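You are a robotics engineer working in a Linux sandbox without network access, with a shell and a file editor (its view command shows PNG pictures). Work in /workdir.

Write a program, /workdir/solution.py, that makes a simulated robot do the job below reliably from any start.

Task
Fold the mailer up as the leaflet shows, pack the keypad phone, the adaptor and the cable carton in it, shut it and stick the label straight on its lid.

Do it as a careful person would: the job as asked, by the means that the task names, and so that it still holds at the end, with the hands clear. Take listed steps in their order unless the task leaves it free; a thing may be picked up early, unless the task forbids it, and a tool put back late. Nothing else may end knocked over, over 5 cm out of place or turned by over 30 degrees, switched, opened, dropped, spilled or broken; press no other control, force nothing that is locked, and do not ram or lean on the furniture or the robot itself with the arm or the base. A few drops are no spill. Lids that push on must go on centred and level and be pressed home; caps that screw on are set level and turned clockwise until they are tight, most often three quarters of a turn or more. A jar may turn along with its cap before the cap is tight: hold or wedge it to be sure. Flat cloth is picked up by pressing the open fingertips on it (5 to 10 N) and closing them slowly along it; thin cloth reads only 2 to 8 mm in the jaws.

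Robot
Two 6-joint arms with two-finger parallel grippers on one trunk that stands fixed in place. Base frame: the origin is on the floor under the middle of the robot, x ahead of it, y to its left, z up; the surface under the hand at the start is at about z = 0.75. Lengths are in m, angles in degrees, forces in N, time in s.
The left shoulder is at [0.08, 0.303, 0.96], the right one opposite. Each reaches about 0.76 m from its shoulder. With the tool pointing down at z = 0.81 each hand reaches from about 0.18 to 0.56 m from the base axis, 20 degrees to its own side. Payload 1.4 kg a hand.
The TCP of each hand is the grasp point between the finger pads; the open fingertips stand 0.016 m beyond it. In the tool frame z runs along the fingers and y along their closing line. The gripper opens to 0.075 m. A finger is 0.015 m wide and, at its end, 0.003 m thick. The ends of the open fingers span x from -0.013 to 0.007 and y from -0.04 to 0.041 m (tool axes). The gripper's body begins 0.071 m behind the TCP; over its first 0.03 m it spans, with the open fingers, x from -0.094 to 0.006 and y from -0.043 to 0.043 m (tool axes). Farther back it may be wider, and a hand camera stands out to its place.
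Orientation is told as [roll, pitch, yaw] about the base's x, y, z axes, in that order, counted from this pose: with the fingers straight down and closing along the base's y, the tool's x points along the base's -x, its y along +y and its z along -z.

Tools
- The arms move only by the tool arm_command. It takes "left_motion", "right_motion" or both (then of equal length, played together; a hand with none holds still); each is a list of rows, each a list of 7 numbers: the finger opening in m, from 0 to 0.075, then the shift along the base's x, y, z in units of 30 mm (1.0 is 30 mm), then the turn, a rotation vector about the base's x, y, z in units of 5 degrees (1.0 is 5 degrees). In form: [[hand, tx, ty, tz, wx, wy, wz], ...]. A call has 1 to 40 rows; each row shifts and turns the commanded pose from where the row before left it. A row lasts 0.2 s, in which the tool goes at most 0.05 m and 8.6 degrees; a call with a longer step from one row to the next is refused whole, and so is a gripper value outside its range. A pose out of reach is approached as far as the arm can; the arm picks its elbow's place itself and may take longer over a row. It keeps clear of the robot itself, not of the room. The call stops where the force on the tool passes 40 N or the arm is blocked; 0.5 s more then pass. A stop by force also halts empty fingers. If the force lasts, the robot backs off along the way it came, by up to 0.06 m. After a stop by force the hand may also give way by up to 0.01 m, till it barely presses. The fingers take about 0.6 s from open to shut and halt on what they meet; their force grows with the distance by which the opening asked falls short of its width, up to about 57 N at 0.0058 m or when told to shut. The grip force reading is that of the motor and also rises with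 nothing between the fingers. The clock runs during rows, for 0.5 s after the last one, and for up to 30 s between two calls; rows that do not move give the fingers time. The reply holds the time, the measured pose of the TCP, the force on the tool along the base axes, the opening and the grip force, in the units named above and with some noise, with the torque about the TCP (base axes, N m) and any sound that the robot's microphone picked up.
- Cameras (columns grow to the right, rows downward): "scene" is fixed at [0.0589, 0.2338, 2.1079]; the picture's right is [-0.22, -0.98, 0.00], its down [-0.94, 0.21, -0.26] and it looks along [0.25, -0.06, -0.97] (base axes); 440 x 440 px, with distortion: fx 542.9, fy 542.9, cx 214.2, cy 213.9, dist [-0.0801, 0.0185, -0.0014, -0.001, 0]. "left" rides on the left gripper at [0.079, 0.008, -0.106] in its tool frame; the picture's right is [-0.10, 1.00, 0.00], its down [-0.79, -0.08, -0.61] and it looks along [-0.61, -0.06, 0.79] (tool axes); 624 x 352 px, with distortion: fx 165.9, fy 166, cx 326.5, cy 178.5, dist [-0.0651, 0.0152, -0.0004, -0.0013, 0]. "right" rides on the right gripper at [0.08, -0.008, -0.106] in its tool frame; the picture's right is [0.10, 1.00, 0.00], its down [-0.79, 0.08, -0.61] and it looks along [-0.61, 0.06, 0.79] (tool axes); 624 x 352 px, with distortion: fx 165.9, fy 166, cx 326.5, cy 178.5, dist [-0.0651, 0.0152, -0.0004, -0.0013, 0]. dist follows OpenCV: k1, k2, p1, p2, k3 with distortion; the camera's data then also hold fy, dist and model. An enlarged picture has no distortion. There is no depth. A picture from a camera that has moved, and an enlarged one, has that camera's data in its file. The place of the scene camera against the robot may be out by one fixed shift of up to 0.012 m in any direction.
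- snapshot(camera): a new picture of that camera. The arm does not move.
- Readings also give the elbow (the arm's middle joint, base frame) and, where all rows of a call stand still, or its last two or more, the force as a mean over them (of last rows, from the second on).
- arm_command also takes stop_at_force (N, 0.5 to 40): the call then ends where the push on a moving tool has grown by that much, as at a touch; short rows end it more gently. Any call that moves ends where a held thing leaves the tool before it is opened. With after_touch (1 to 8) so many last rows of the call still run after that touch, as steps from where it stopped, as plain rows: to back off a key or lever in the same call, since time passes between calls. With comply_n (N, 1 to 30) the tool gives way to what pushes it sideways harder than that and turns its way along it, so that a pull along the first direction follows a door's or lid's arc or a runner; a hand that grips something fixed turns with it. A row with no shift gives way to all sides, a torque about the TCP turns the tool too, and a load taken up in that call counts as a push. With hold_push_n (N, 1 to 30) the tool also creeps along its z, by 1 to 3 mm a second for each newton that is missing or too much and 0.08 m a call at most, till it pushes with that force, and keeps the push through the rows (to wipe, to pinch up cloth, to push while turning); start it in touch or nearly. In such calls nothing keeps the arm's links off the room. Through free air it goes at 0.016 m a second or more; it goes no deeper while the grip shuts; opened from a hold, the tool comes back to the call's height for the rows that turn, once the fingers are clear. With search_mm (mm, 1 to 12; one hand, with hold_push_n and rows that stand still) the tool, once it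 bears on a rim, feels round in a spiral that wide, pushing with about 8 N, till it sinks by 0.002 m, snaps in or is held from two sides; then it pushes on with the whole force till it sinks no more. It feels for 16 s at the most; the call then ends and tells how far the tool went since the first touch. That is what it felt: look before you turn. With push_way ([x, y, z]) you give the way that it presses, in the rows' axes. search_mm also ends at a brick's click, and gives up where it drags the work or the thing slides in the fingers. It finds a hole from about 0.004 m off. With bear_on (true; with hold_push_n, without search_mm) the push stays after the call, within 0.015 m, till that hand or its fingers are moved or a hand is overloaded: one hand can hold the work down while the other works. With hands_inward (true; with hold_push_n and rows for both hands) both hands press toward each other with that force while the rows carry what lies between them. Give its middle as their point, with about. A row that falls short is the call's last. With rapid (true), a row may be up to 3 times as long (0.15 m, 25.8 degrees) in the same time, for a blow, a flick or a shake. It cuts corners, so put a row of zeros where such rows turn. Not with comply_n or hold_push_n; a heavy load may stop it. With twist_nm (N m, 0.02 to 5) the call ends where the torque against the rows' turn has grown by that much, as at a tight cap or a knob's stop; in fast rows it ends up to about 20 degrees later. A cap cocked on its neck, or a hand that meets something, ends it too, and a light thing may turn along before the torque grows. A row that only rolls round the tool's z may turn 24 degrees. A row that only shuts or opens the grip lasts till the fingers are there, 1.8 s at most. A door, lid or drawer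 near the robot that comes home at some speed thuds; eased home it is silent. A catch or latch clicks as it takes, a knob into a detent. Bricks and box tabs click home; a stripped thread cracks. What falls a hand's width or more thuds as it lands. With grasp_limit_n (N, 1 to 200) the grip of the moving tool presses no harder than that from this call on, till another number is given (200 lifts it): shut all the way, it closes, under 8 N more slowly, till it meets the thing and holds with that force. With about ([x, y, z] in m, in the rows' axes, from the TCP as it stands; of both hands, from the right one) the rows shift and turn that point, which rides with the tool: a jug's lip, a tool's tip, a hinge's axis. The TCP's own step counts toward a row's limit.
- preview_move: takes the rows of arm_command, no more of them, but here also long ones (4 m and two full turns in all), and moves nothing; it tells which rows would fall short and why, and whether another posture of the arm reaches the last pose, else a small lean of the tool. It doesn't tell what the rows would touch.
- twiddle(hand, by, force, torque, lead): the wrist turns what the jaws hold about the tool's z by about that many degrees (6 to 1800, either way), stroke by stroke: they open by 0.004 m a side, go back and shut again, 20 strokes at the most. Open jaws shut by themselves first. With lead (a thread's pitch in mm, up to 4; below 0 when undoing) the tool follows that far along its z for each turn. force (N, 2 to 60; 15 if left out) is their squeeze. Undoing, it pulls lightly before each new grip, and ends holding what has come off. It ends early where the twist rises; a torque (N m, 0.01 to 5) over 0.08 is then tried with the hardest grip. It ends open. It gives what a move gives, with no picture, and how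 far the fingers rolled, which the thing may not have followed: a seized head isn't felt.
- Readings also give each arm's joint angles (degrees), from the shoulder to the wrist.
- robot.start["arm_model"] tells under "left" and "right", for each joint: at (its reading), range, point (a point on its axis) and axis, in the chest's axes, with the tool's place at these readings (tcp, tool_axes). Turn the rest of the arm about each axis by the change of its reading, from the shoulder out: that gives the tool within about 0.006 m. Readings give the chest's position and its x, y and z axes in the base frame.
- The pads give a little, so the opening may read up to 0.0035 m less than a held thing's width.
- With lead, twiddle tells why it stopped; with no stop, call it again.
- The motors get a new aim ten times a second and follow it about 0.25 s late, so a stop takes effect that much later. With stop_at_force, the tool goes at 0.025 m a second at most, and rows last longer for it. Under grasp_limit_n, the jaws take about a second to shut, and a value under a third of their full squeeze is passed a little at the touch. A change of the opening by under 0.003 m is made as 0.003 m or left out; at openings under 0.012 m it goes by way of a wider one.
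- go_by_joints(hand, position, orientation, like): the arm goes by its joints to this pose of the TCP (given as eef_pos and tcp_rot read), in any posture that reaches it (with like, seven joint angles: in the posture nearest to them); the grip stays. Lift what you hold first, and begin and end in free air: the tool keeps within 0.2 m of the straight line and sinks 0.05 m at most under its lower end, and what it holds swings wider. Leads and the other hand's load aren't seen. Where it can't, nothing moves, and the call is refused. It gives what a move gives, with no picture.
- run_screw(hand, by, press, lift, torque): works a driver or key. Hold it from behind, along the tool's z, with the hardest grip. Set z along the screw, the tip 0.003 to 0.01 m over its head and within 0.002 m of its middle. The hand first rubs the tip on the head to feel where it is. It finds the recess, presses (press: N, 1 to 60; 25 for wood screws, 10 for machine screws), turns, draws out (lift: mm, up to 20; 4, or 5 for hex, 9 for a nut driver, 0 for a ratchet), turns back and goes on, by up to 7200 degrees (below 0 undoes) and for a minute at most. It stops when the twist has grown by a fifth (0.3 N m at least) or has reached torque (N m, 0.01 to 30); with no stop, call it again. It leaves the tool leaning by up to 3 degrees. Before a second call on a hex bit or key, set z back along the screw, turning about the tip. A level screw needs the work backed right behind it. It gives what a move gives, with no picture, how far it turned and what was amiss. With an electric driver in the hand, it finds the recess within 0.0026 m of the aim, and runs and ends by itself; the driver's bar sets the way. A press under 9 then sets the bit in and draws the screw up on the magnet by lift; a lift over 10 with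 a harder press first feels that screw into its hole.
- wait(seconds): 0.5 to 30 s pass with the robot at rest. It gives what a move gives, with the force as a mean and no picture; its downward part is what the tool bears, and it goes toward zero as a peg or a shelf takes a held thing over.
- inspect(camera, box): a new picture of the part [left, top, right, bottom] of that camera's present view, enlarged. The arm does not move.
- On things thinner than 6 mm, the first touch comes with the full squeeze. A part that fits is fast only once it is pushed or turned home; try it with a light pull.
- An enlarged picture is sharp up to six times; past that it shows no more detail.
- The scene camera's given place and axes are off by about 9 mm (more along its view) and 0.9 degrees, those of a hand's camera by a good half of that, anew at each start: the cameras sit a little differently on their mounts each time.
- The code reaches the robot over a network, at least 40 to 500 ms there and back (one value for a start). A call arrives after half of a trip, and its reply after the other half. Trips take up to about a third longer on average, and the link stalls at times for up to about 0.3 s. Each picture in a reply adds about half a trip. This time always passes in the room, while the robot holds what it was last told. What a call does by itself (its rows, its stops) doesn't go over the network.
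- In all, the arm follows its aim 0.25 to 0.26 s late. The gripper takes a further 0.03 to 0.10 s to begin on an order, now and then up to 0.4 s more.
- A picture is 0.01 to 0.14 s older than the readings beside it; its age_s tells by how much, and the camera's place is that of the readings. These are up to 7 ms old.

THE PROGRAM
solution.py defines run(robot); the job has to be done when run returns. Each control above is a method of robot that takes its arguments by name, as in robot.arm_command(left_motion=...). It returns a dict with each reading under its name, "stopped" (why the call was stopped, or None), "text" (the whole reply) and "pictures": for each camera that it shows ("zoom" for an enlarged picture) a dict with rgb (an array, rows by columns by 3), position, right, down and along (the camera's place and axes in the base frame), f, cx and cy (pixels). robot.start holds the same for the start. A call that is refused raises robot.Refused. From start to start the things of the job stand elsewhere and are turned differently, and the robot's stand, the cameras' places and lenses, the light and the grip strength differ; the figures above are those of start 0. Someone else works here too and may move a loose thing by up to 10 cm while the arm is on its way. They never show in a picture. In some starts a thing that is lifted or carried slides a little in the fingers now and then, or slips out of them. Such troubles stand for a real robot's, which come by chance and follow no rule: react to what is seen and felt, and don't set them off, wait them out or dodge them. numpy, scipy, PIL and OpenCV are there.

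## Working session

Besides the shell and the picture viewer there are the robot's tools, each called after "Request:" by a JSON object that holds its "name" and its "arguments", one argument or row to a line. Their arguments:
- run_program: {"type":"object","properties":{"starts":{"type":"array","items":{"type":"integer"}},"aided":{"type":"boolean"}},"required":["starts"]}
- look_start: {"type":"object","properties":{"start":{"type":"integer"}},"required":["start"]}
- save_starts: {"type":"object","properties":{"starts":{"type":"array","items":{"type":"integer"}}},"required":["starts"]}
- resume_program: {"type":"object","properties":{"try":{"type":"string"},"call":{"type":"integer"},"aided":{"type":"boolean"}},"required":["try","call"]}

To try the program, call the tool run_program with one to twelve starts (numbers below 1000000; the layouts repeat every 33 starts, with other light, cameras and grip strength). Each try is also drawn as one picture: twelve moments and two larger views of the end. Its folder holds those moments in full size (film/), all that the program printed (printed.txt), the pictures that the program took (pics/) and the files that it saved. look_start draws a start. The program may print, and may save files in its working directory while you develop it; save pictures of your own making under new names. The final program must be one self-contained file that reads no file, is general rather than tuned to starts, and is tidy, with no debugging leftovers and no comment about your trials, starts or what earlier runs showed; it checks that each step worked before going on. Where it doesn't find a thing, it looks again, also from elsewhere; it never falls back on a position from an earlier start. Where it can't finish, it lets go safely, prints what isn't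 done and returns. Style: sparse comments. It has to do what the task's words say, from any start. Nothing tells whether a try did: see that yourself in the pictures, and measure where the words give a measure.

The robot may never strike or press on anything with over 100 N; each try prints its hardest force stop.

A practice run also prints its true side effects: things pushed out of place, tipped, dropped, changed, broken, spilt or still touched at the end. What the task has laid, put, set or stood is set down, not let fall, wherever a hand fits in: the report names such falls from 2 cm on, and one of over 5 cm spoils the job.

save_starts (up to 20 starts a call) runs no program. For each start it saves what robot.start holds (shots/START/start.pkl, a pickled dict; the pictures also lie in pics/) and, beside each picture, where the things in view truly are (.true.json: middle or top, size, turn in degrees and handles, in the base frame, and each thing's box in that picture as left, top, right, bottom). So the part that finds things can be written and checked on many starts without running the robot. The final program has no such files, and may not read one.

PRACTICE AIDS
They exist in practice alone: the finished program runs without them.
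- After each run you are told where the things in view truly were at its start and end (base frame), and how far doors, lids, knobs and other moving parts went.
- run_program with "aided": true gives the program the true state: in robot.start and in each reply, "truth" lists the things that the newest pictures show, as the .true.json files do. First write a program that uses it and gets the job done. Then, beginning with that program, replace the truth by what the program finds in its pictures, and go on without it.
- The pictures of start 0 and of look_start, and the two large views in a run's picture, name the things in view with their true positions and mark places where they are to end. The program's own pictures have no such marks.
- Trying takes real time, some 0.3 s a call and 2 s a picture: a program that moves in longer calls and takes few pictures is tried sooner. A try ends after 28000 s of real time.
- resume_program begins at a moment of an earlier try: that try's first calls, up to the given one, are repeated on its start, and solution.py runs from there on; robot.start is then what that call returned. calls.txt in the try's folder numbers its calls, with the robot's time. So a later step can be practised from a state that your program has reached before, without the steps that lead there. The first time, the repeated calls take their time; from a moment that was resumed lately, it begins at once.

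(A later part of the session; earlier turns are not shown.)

```bash
cd /workdir && grep -h "in_place\|previews False\|\.pick\|\.set_down" runs/087_*/log.txt | cut -c1-120 | sort | uniq -c | sort -rn | head -50; grep -h "\.peel\|\.pinch_label" runs/087_*/log.txt | cut -c1-140; for s in 4 17 2; do echo; grep "find_blank\|\.plan\|calibrate" runs/087_start$s/log.txt | cut -c1-200; done
```

```text
     13    .in_place True
      5    .pick True keypad phone (0, 27) w47
      3    .previews False
      3    .pick True cable carton (0, 27) w41
      1    .set_down True keypad phone (0.630 0.200 -30) [ 4 -6  8] 0 t0
      1    .set_down True keypad phone (0.610 0.210 -30) [ 3 -7  8] -1 t0
      1    .set_down True keypad phone (0.500 0.360 -30) [-6 -8  8] 0 t0
      1    .set_down True keypad phone (0.400 0.380 0) [ 5 -1  8] -1 t0
      1    .set_down True keypad phone (0.350 0.360 0) [ 3 -5  8] -3 t0
      1    .set_down True keypad phone (0.270 0.310 45) [  4 -11   8] -2 t0
      1    .set_down True cable carton (0.650 0.310 0) [-8 -7  9] 0 t0
      1    .set_down True cable carton (0.560 0.260 -15) [ 9 -9  9] -1 t0
      1    .set_down True cable carton (0.530 0.300 0) [12 -1  9] -1 t0
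      1    .set_down True cable carton (0.320 0.290 45) [-3 -6  9] 0 t0
      1    .set_down True adaptor (0.490 0.410 -60) [26  7 11] 0 t0
      1    .set_down True adaptor (0.450 0.340 0) [ 1 -9 11] -1 t0
      1    .pick True keypad phone (0, 10) w47
      1    .pick True cable carton (180, 27) w41
      1    .pick True adaptor (180, 27) w37
      1    .pick True adaptor (0, 27) w37
      1    .pick False keypad phone (0, 27) w71
   .pinch_label 0.07567214050066307 (0.529 -0.125 9) [ 1 -1 81] 0 t0 53.3 0.0
   .peel_label True [ -3  29 158] 3 t38 53.2
   .pinch_label 0.07795676633491964 (0.400 -0.308 7) [-12   1  81] 0 t0 52.3 0.0003
   .peel_label True [-15  30 161] 3 t37 52.1
   .pinch_label 0.07715121789332754 (0.389 -0.407 -8) [ 5 -1 81] 0 t0 48.5 0.0
   .peel_label True [ -4  31 162] 5 t38 48.8
   .pinch_label 0.07707725016410738 (0.386 -0.313 -0) [ 4 -2 81] 0 t0 52.8 0.0
   .peel_label True [ -1  27 161] 4 t37 52.5
   .pinch_label 0.07648987187010187 (0.603 -0.208 20) [-3 -4 81] -0 t0 45.4 0.0
   .peel_label True [ -8  30 159] 5 t38 45.4
   .pinch_label 0.0751851832639751 (0.529 -0.264 32) [ 7 -2 81] 0 t0 53.6 0.0
   .peel_label True [  1  28 161] 4 t36 53.4
   .pinch_label 0.0748928511300838 (0.562 -0.227 39) [ 3  9 81] 0 t0 56.7 0.0
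   .peel_label True [ -3  39 162] 7 t36 56.1
   .pinch_label 0.07681671529791784 (0.622 -0.235 -2) [  0 -16  81] -1 t0 57.1 0.0
   .peel_label True [ -4  18 157] 3 t38 57.0
   .pinch_label 0.0780341623535047 (0.467 -0.410 11) [ 1 -5 81] 0 t0 46.8 0.0
   .peel_label True [ -4  29 164] 4 t37 47.2
   .pinch_label 0.07744501613925155 (0.536 -0.309 -16) [10 -2 81] 0 t0 54.2 0.0
   .peel_label True [  2  29 160] 4 t38 53.8
   .pinch_label 0.07450240597965405 (0.440 -0.272 -11) [ 0 -9 81] -1 t0 49.7 0.0
   .peel_label True [ -4  21 164] 3 t37 49.9
   .pinch_label 0.07714270806212817 (0.391 -0.265 -4) [13  4 81] 0 t0 44.8 0.0
   .peel_label True [  7  32 161] 4 t37 43.5

   .find_blank (0.405 -0.104 106) [-5  1  1] -0 t0
   .calibrate [0.  0.2 0.1 0.5 0.4] (0.408 -0.106 107) [-2  2  1] -1 t0
   .find_blank (0.408 -0.106 107) [-2  3  1] -1 t0
   .plan 45.2 (0.365 0.030 20) (0.400 0.060 10) (0.395 0.050 10) (0.400 0.180 5) (0.400 0.060 5) (0.400 0.060 5) ['keypad phone', 'adaptor', 'cable carton'] edge 0.173
   .find_blank (0.408 -0.106 107) [-2  3  1] -1 t0
   .find_blank (0.317 -0.072 84) [-1  1  2] -1 t0
   .find_blank (0.315 -0.049 73) [-2  1  2] -1 t0
   .find_blank (0.348 0.020 34) [-1 -2  2] -1 t0
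   .find_blank (0.361 0.031 23) [-1 -2  2] -1 t0
   .calibrate [0.2 0.2 0.8 0.4 0.5 1.2 0.7 0.6 0.5 0.2 0.1 0.3 0.4 0.5 2.  0.2 0.6 0.2 0.3] (0.355 0.036 23) [ 2 -9  2] -1 t0
   .find_blank (0.356 0.037 23) [ 2 -9  2] -1 t0

   .find_blank (0.516 0.055 -180) [-22  20   1] -0 t0
   .calibrate [0.2 0.4 0.3 0.4 0.4] (0.537 0.042 -179) [-1  7  1] -1 t0
   .find_blank (0.538 0.042 -179) [0 7 1] -1 t0
   .plan 5.5 (0.405 0.060 5) (0.405 0.060 5) (0.405 0.060 5) (0.405 0.060 5) (0.405 0.060 5) (0.405 0.060 5) ['adaptor'] edge 0.323
   .find_blank (0.538 0.042 -179) [0 7 1] -1 t0
   .find_blank (0.532 0.010 140) [-4  5  2] -2 t0
   .find_blank (0.507 -0.006 95) [-6  1  2] -2 t0
   .find_blank (0.435 0.019 47) [-3 -3  2] -1 t0
   .find_blank (0.411 0.050 11) [ 1 -3  2] -1 t0
   .find_blank (0.405 0.058 7) [ 1 -4  2] -2 t0
   .calibrate [0.1 0.7 0.3 0.2 0.7 0.6 1.5 0.5 0.7 0.3 0.1 0.3 0.2 0.9 2.  0.2 0.5 0.3 1.2] (0.399 0.064 7) [  6 -10   2] -2 t0
   .find_blank (0.400 0.063 7) [  5 -10   2] -2 t0

   .find_blank (0.503 -0.061 -122) [ 17 -13   1] -0 t0
   .calibrate [0.  0.2 0.3 0.1 0.1] (0.483 -0.062 -122) [5 3 1] -0 t0
   .find_blank (0.483 -0.062 -122) [5 3 1] -0 t0
   .plan 6.0 (0.385 -0.010 15) (0.400 0.010 10) (0.400 0.010 10) (0.405 0.060 5) (0.405 0.060 5) (0.405 0.060 5) ['keypad phone'] edge 0.283
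   .find_blank (0.483 -0.062 -122) [5 3 1] -0 t0
   .find_blank (0.454 -0.019 -88) [ 5 -1  2] -0 t0
   .find_blank (0.462 -0.012 -62) [ 6 -3  2] -1 t0
   .find_blank (0.418 -0.013 -21) [ 2 -5  2] -0 t0
   .find_blank (0.395 -0.006 5) [ 0 -5  2] -0 t0
   .find_blank (0.391 -0.007 12) [-1 -5  2] -1 t0
   .calibrate [0.  1.1 0.8 0.3 0.4 1.7 3.5 0.4 0.7 0.2 0.1 0.3 0.5 0.2 1.9 0.1 0.4 0.4 0.5] (0.387 -0.009 12) [ 3 -5  2] -1 t0
   .find_blank (0.387 -0.009 12) [ 3 -5  2] -1 t0
```

```bash
cd /workdir && grep -l "pick False" runs/087_*/log.txt; grep -B14 -A3 "pick False" runs/087_*/log.txt | cut -c1-170 | cut -d- -f2- ; echo; sed -n '/ckpt survey/,/ckpt make_room/p' runs/087_start17/log.txt | cut -c1-170; grep spot runs/087_start17/log.txt
```

```text
runs/087_start11/log.txt
   .previews True
   .previews True
   .previews True
   .previews True
   .previews True
   .previews True
29 pick+4 L[-178 -49 135] F[-1 0 1] w71 m[4 3 1] -0 
30 pick+5 L[-179 -49 70] F[0 1 1] w71 m[4 3 1] -0 
   .in_place True
32 follow+5 L[-179 -50 35] F[0 0 2] w71 m[4 3 1] -0 
33 pick+11 L[-179 -49 4] F[0 0 2] w71 m[4 3 1] -0 
34 pick+14 L[-179 -48 4] F[0 -1 2] w0 m[4 3 1] -0 
35 pick+18 L[-179 -51 6] F[0 1 -2] w71 m[4 3 1] -0 
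36 pick+19 L[-178 -47 72] F[0 -1 -2] w71 m[4 3 1] -0 
runs/087_start11/log.txt:   .pick False keypad phone (0, 27) w71
37 withdraw+1 L[-178 -49 111] F[0 2 -1] w71 m[4 3 1] -0 
   .spot keypad phone (0.378 0.352 20) [ 4 -5  8] -3 t0
   .previews True

== ckpt survey call 21
   .plan 5.5 (0.405 0.060 5) (0.405 0.060 5) (0.405 0.060 5) (0.405 0.060 5) (0.405 0.060 5) (0.405 0.060 5) ['adaptor'] edge 0.323
   .spot adaptor (0.428 0.266 258) [13  6 11] -2 t0
   .previews True
   .previews True
   .previews True
   .previews True
   .previews True
   .previews True
29 pick+4 L[105 -226 132] F[3 0 0] w62 m[-1 7 1] -1 
30 pick+5 L[105 -225 67] F[0 1 2] w62 m[-1 7 1] -1 
   .in_place True
32 follow+5 L[105 -225 32] F[0 0 1] w62 m[-1 7 1] -1 
33 follow+5 L[107 -225 34] F[0 0 0] w62 m[-1 7 1] -1 
34 pick+11 L[104 -225 3] F[1 0 0] w62 m[-1 7 1] -1 
35 pick+14 L[105 -226 1] F[0 -1 3] w37 g20 m[-1 7 1] -1 
36 pick+16 L[105 -226 66] F[-1 0 -1] w37 g21 m[-1 7 1] -1 
   .pick True adaptor (0, 27) w37
37 set_down+2 L[39 -370 62] F[0 0 -1] w37 g21 m[-1 7 1] -1 
38 follow+5 L[41 -370 47] F[0 0 1] w37 g20 m[-1 7 1] -1 
39 follow+5 L[43 -369 46] F[1 0 0] w37 g20 m[-1 7 1] -1 
40 follow+5 L[42 -369 49] F[-1 0 -2] w37 g20 m[-1 7 1] -1 
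41 set_down+6 L[40 -369 3] F[0 0 1] w37 g21 m[-1 7 1] -1 
42 set_down+9 L[42 -370 0] F[1 1 1] w47 m[-1 7 1] -1 
43 set_down+10 L[42 -369 60] F[-1 -1 -1] w48 m[-1 7 1] -1 
   .set_down True adaptor (0.490 0.410 -60) [26  7 11] 0 t0
44 withdraw+1 L[41 -369 101] F[0 0 0] w48 m[-1 7 1] -1 
#### make_room call 45 t=61 real 132
45 #### m[-1 7 1] -1 
== ckpt make_room call 45
   .spot keypad phone (0.404 0.395 -68) [7 7 8] -1 t0
   .spot adaptor (0.428 0.266 258) [13  6 11] -2 t0
   .spot cable carton (0.584 0.387 -34) [11 -3  9] -3 t0
   .spot adaptor (0.428 0.266 258) [13  6 11] -2 t0
```

```bash
cd /workdir && wc -l src/*.py dev.py && cat build.sh
```

```text
   344 src/a_core.py
   265 src/b_see.py
   125 src/c_eyes.py
   148 src/c_map.py
   199 src/c_room.py
   129 src/d_job.py
   262 src/e_fold.py
    76 src/f_shut.py
   188 src/g_pack.py
    77 src/h_label.py
   168 src/z_run.py
   212 dev.py
  2193 total
#!/bin/bash
# build.sh final | build.sh [run# ckptname]
cd /workdir
if [ "$1" = final ]; then cat src/*.py > solution.py; python3 -m py_compile solution.py; exit; fi
python3 - "$@" <<'P'
import sys,glob,base64,zlib,pickle
st=''
if len(sys.argv)>2:
    run=sorted(glob.glob("/workdir/runs/"+(sys.argv[1] if "_" in sys.argv[1] else "%03d_*"%int(sys.argv[1]))))[-1]
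    raw=open(run+'/ck_%s.pkl'%sys.argv[2],'rb').read(); st=base64.b64encode(zlib.compress(raw)).decode()
    print('resume',run.split('/')[-1],'call',pickle.loads(raw)[0])
src=''.join(open(f).read() for f in sorted(glob.glob('/workdir/src/*.py')))
open('/workdir/solution.py','w').write(src+open('/workdir/dev.py').read()+'\nSTATE=%r\n'%st+open('/workdir/exp.py').read())
P
python3 -m py_compile solution.py
```

```bash
cd /workdir && cat src/a_core.py
```

```text
"""Folds a roll-end mailer, packs three things in it, shuts it and labels it.

Lengths are in metres and angles in degrees. The mailer's frame has its origin on the bench under
the middle of the floor panel, u towards the lid, v to the left and z up.
"""
import copy
import itertools

import cv2
import numpy as np
from scipy.ndimage import distance_transform_edt
from scipy.optimize import least_squares
from scipy.sparse import csr_matrix
from scipy.sparse.csgraph import dijkstra
from scipy.spatial import cKDTree
from scipy.spatial.transform import Rotation

BENCH = 0.75
HANDS = ("left", "right")
SIDE = {"left": 1, "right": -1}
OTHER = {"left": "right", "right": "left"}
DOWN = np.diag([-1.0, 1.0, -1.0])
OPEN = 0.075
TIP = 0.016


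class Trouble(Exception):
    """A step could not be finished."""


def vec(*a):
    return np.array(a, float)


UP = vec(0, 0, 1)


def unit(a):
    return a / np.linalg.norm(a)


def cross(a, b):
    return vec(a[1] * b[2] - a[2] * b[1], a[2] * b[0] - a[0] * b[2], a[0] * b[1] - a[1] * b[0])


def expm(w):
    return cv2.Rodrigues(np.asarray(w, float))[0]


def logm(R):
    return Rotation.from_matrix(R).as_rotvec()


def rx(a):
    return expm((np.radians(a), 0, 0))


def ry(a):
    return expm((0, np.radians(a), 0))


def rz(a):
    return expm((0, 0, np.radians(a)))


def sin(a):
    return np.sin(np.radians(a))


def cos(a):
    return np.cos(np.radians(a))


def wrap(a, period=360):
    return (a + period / 2) % period - period / 2


class Pose:
    """A place and orientation of the TCP, the finger opening, and the force and moment that the hand exerts."""

    def __init__(self, p, R, w, load=(0,) * 6):
        self.p, self.R, self.w, self.load = p, R, w, vec(*load)

    def point(self, x=0.0, y=0.0, z=TIP):
        return self.p + self.R @ vec(x, y, z)

    def shifted(self, d):
        return Pose(self.p + d, self.R, self.w, self.load)

    def opened(self, w):
        return Pose(self.p, self.R, w, self.load)

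    def pushing(self, force, point=(0, 0, TIP)):
        return Pose(self.p, self.R, self.w, self.load + np.r_[force, cross(self.R @ vec(*point), force)])

    def towards(self, other, s):
        turn = expm(s * logm(other.R @ self.R.T))
        return Pose(self.p + s * (other.p - self.p), turn @ self.R, self.w + s * (other.w - self.w),
                    self.load + s * (other.load - self.load))


class Frame:
    """A place and heading on the bench."""

    def __init__(self, x, y, yaw):
        self.o, self.yaw, self.R = vec(x, y, BENCH), yaw, rz(yaw)

    @property
    def place(self):
        return vec(*self.o[:2], self.yaw)

    def near(self, other, distance, turn):
        return np.linalg.norm(self.o - other.o) < distance and abs(wrap(self.yaw - other.yaw)) < turn

    def out(self, p):
        return np.asarray(p, float) @ self.R.T + self.o

    def into(self, p):
        return (np.asarray(p, float) - self.o) @ self.R

    def pose(self, p, turn, w, point=(0, 0, TIP), push=(0, 0, 0)):
        """The pose, turned so from pointing down, that puts this point of the tool at p."""
        R = self.R @ turn @ DOWN
        return Pose(self.out(p) - R @ vec(*point), R, w).pushing(self.R @ push, point)

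    def swung(self, pose, pivot, turn):
        pivot, turn = self.out(pivot), self.R @ turn @ self.R.T
        return Pose(pivot + turn @ (pose.p - pivot), turn @ pose.R, pose.w, pose.load)


class Arm:
    """Kinematics of one arm, and a linear model of how far it truly lies from its readings."""

    JOINTS = [0, 1, 3, 4, 5, 6]
    # joint zeros, sag, shift and tilt of the mount, link lengths, then the camera's shift and turn
    MEAN = vec(*[0] * 6, 0.0005, 0.002, 0.007, 0.008, *[0] * 13)
    SPREAD = vec(*[0.012] * 3, *[0.04] * 3, 0.001, 0.002, 0.005, 0.01, *[0.004] * 3, 0.004, 0.004,
                 0.002, 0.002, *[0.004] * 3, *[0.006] * 3)
    STIFFNESS = vec(68, 68, 68, 11, 11, 10)
    FRICTION = np.radians([0.17, 0.72, 0.52, 0.42, 0.33, 0.33])
    DROOP = np.radians([0, 0, -0.28, 0.12, 0, 0])
    REVERSAL = np.radians([0.1, 0.15, 0.15, 0.3, 0.3, 0.3])
    # the corners of the hand, and the edge of the robot's deck (x, z) that the arm keeps them from
    HULL = np.array([(0.094, 0, -0.124)] + [(x, s * y, z) for s in (1, -1) for x, y, z in (
        (0.004, 0.055, -0.06), (-0.098, 0.052, -0.06), (0.002, 0.042, -0.022), (-0.05, 0.012, -0.142), (-0.025, 0.015, -0.195))])
    DECK = vec(0.154, 0.864)

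    def __init__(self, name, start):
        model = start["arm_model"][name]
        chest = vec(*start["chest position"])
        self.name = name
        self.zero = np.radians(model["at"])[self.JOINTS]
        self.limits = np.radians(model["range"])[self.JOINTS] + (0.04, -0.04)
        self.limits[2, 0] = 0.6
        self.points = np.array(model["point"])[self.JOINTS] + chest
        self.axes = np.array([unit(vec(*model["axis"][j])) for j in self.JOINTS])
        self.tcp = vec(*model["tcp"]) + chest
        self.tool = Rotation.from_matrix(np.array(model["tool_axes"]).T).as_matrix()
        self.errors = self.MEAN.copy()
        self.read(start)
        self.restart(self.reading.w)

    def restart(self, w):
        """Takes the measured pose for the commanded one, as the robot does after a stop."""
        self.command, self.aim = self.reading.opened(w), self.actual.opened(w)
        self.wanted, self.heading, self.bias = self.q, np.zeros(6), np.zeros(3)

    def read(self, reply):
        n = self.name
        R = Rotation.from_euler("xyz", reply[n + "_tcp_rot"], degrees=True).as_matrix() @ DOWN
        self.reading = Pose(vec(*reply[n + "_eef_pos"]), R, float(np.clip(reply[n + "_width"], 0, OPEN)))
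        self.q = np.radians(reply[n + "_joint angles"])[self.JOINTS]
        self.force = vec(*reply[n + "_contact_force"])

    def forward(self, q):
        R, t, axes, points = np.eye(3), np.zeros(3), [], []
        for axis, point, angle in zip(self.axes, self.points, q - self.zero):
            axes.append(R @ axis)
            points.append(R @ point + t)
            turn = expm(axis * angle)
            t = t + R @ (point - turn @ point)
            R = R @ turn
        p, axes, points = R @ self.tcp + t, np.array(axes), np.array(points)
        return p, R @ self.tool, np.vstack([np.cross(axes, p - points).T, axes.T]), points

    def inverse(self, pose, q, weight=0.2):
        """Joint angles for a pose, and how far they miss it; out of reach, the place goes before the turn."""
        low, high = self.limits.T
        for _ in range(30):
            p, R, J, _ = self.forward(q)
            e = np.r_[pose.p - p, weight * logm(pose.R @ R.T)]
            if np.linalg.norm(e) < 2e-4:
                break
            J[3:] *= weight
            for _ in range(2):
                step = J.T @ np.linalg.solve(J @ J.T + 1e-5 * np.eye(6), e)
                J[:, (q <= low) & (step < 0) | (q >= high) & (step > 0)] = 0
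            q = np.clip(q + step / max(1.0, abs(step).max() / 0.4), low, high)
            if abs(step).max() < 1e-3:
                break
        miss = np.linalg.norm(e)
        return (self.inverse(pose, q, 0.03)[0] if miss > 0.002 and weight > 0.1 else q), miss

    def error_terms(self, q):
        """The TCP's shift and turn for one unit of each of the arm's own errors."""
        p, R, J, pts = self.forward(q)
        masses = [(pts[1:3].mean(0), 1.2, 1), (pts[2:4].mean(0), 1.0, 2), (pts[3], 0.8, 3),
                  (p + R @ vec(-0.04, 0, -0.1), 0.7, 5)]
        load = [sum(cross(c - pts[j], (0, 0, -9.8 * m)) @ J[3:, j] for c, m, last in masses if last >= j)
                for j in range(1, 5)]
        shifts = [np.r_[d, 0, 0, 0] for d in np.eye(3)]
        tilts = [np.r_[cross(a, p - pts[0]), a] for a in np.eye(3)[:2]]
        links = [np.r_[unit(pts[j + 1] - pts[j]), 0, 0, 0] for j in (1, 2)]
        return np.column_stack([J, J[:, 1:5] * load, *shifts, *tilts, *links])

    def corrected(self, pose, q, sign=1):
        e = sign * self.error_terms(q) @ self.errors[:-6]
        return Pose(pose.p + e[:3], expm(e[3:]) @ pose.R, pose.w)

    @property
    def actual(self):
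        return self.corrected(self.reading, self.q)

    def deck_gap(self, pose):
        corners = (self.HULL @ pose.R.T + pose.p)[:, ::2]
        return np.linalg.norm(np.maximum(corners - self.DECK, 0), axis=1).min() - 0.017

    def reaches(self, *poses, gap=0.008):
        q = self.q
        for pose in poses:
            q, miss = self.inverse(pose, q)
            if miss > 0.002 or self.deck_gap(self.corrected(pose, q, -1)) < gap:
                return False
        return True

    @property
    def lag(self):
        return self.aim.point() - self.actual.point()

    def lean_in(self, most, axes=(1, 1, 1)):
        """Adds the push that makes up for the lag, up to so many newtons in the soft directions."""
        _, R, J, _ = self.forward(self.q)
        J = J[:3] + np.cross(J[3:].T, TIP * R[:, 2]).T
        give, ways = np.linalg.eigh(J / self.STIFFNESS @ J.T)
        most = np.maximum(most, 0.004 / give)
        self.bias = ways @ np.clip(self.bias @ ways + 0.75 * (self.lag * axes @ ways) / give, -most, most)

    def rows(self, way):
        """Command rows that lead the soft joints by their friction and by the push that is wanted."""
        q, rows = self.q, []
        for k, pose in enumerate(way):
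            q, _ = self.inverse(pose, q)
            q, _ = self.inverse(self.corrected(pose, q, -1), q)
            wanted = q + self.forward(q)[2].T @ pose.pushing(self.bias).load / self.STIFFNESS
            self.heading = np.clip(self.heading + (wanted - self.wanted) / self.REVERSAL, -1, 1)
            self.wanted = wanted
            p, R = self.forward(wanted + self.FRICTION * self.heading + self.DROOP)[:2]
            while True:
                shift, turn = p - self.command.p, logm(R @ self.command.R.T)
                s = 1 / max(1.0, np.linalg.norm(shift) / 0.049, np.linalg.norm(turn) / np.radians(8.5))
                w = float(np.clip(pose.w, 0, OPEN))
                rows.append([w, *(s * shift / 0.03).tolist(), *(s * np.degrees(turn) / 5).tolist()])
                self.command = Pose(self.command.p + s * shift, expm(s * turn) @ self.command.R, w)
                if s == 1 or k < len(way) - 1:
                    break
        self.aim = way[-1]
        return rows


class Rig:
    """Moves the two arms along paths that are given in true coordinates."""

    def __init__(self, robot):
        self.robot = robot
        self.arm = {h: Arm(h, robot.start) for h in HANDS}
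        self.reply = robot.start
        self.clicks = 0

    def call(self, **arguments):
        self.reply = self.robot.arm_command(**arguments)
        for arm in self.arm.values():
            arm.read(self.reply)
        self.clicks += self.reply["text"].count("click")
        return self.reply["stopped"]

    def previews(self, hand, poses):
        """Whether the robot itself finds these poses in reach, one after the other."""
        arm, rows = self.arm[hand], []
        q, last = arm.q, arm.command
        for pose in poses:
            q, _ = arm.inverse(pose, q)
            pose = arm.corrected(pose, q, -1)
            rows.append([float(pose.w), *((pose.p - last.p) / 0.03).tolist(), *(np.degrees(logm(pose.R @ last.R.T)) / 5).tolist()])
            last = pose
        return "fall short" not in self.robot.preview_move(**{hand + "_motion": rows})["text"]

    @property
    def slipped(self):
        return "left the tool" in (self.reply.get("stopped") or "")

    def move(self, step=0.02, turn=6.0, rest=0, options=None, **paths):
        """Goes through the poses given for each hand; says whether it got to the end."""
        paths = {h: list(p) if isinstance(p, (list, tuple)) else [p] for h, p in paths.items()}
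        ways = {h: [self.arm[h].aim] for h in paths}
        for k in range(max(map(len, paths.values()))):
            legs = {h: (ways[h][-1], p[min(k, len(p) - 1)]) for h, p in paths.items()}
            n = int(np.ceil(max(max(np.linalg.norm(b.p - a.p) / step, abs(b.w - a.w) / max(step, 0.006),
                                    np.degrees(np.linalg.norm(logm(b.R @ a.R.T))) / turn,
                                    np.linalg.norm(b.load - a.load) / 6, 1)
                                for a, b in legs.values())))
            for h, (a, b) in legs.items():
                ways[h] += [a.towards(b, (i + 1) / n) for i in range(n)]
        rows = {h: self.arm[h].rows(way[1:] + way[-1:] * rest) for h, way in ways.items()}
        length = max(map(len, rows.values()))
        rows = {h: r + [[r[-1][0], 0, 0, 0, 0, 0, 0]] * (length - len(r)) for h, r in rows.items()}
        for i in range(0, length, 40):
            stopped = self.call(**{h + "_motion": r[i:i + 40] for h, r in rows.items()}, **options or {})
            short = [h for h in paths if f"{h} hand out of reach" in self.reply["text"]]
            for h in HANDS if stopped else paths if short and i + 40 < length else short:
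                self.arm[h].restart(rows[h][i:i + 40][-1][0] if h in rows else self.arm[h].aim.w)
            if stopped or short:
                return False
        return True

    def follow(self, hand, poses, step=0.01, most=4.0, within=0.002, gate=1.0):
        """Goes through the poses, making up for light loads as they show; says whether it got there."""
        arm = self.arm[hand]
        for pose in poses:
            for _ in range(4):
                if not self.move(step, **{hand: pose}) and not self.slipped:
                    return False
                lag = np.linalg.norm(arm.lag)
                if pose is poses[-1] and lag < within:
                    return True
                arm.lean_in(most)
                if pose is not poses[-1] and lag < gate:
                    break
        return lag < 3 * within

    def relax(self, hand):
        self.arm[hand].bias = np.zeros(3)

    def nudge(self, hand, shift, step=0.01):
        return self.move(step, **{hand: self.arm[hand].aim.shifted(vec(*shift))})
```

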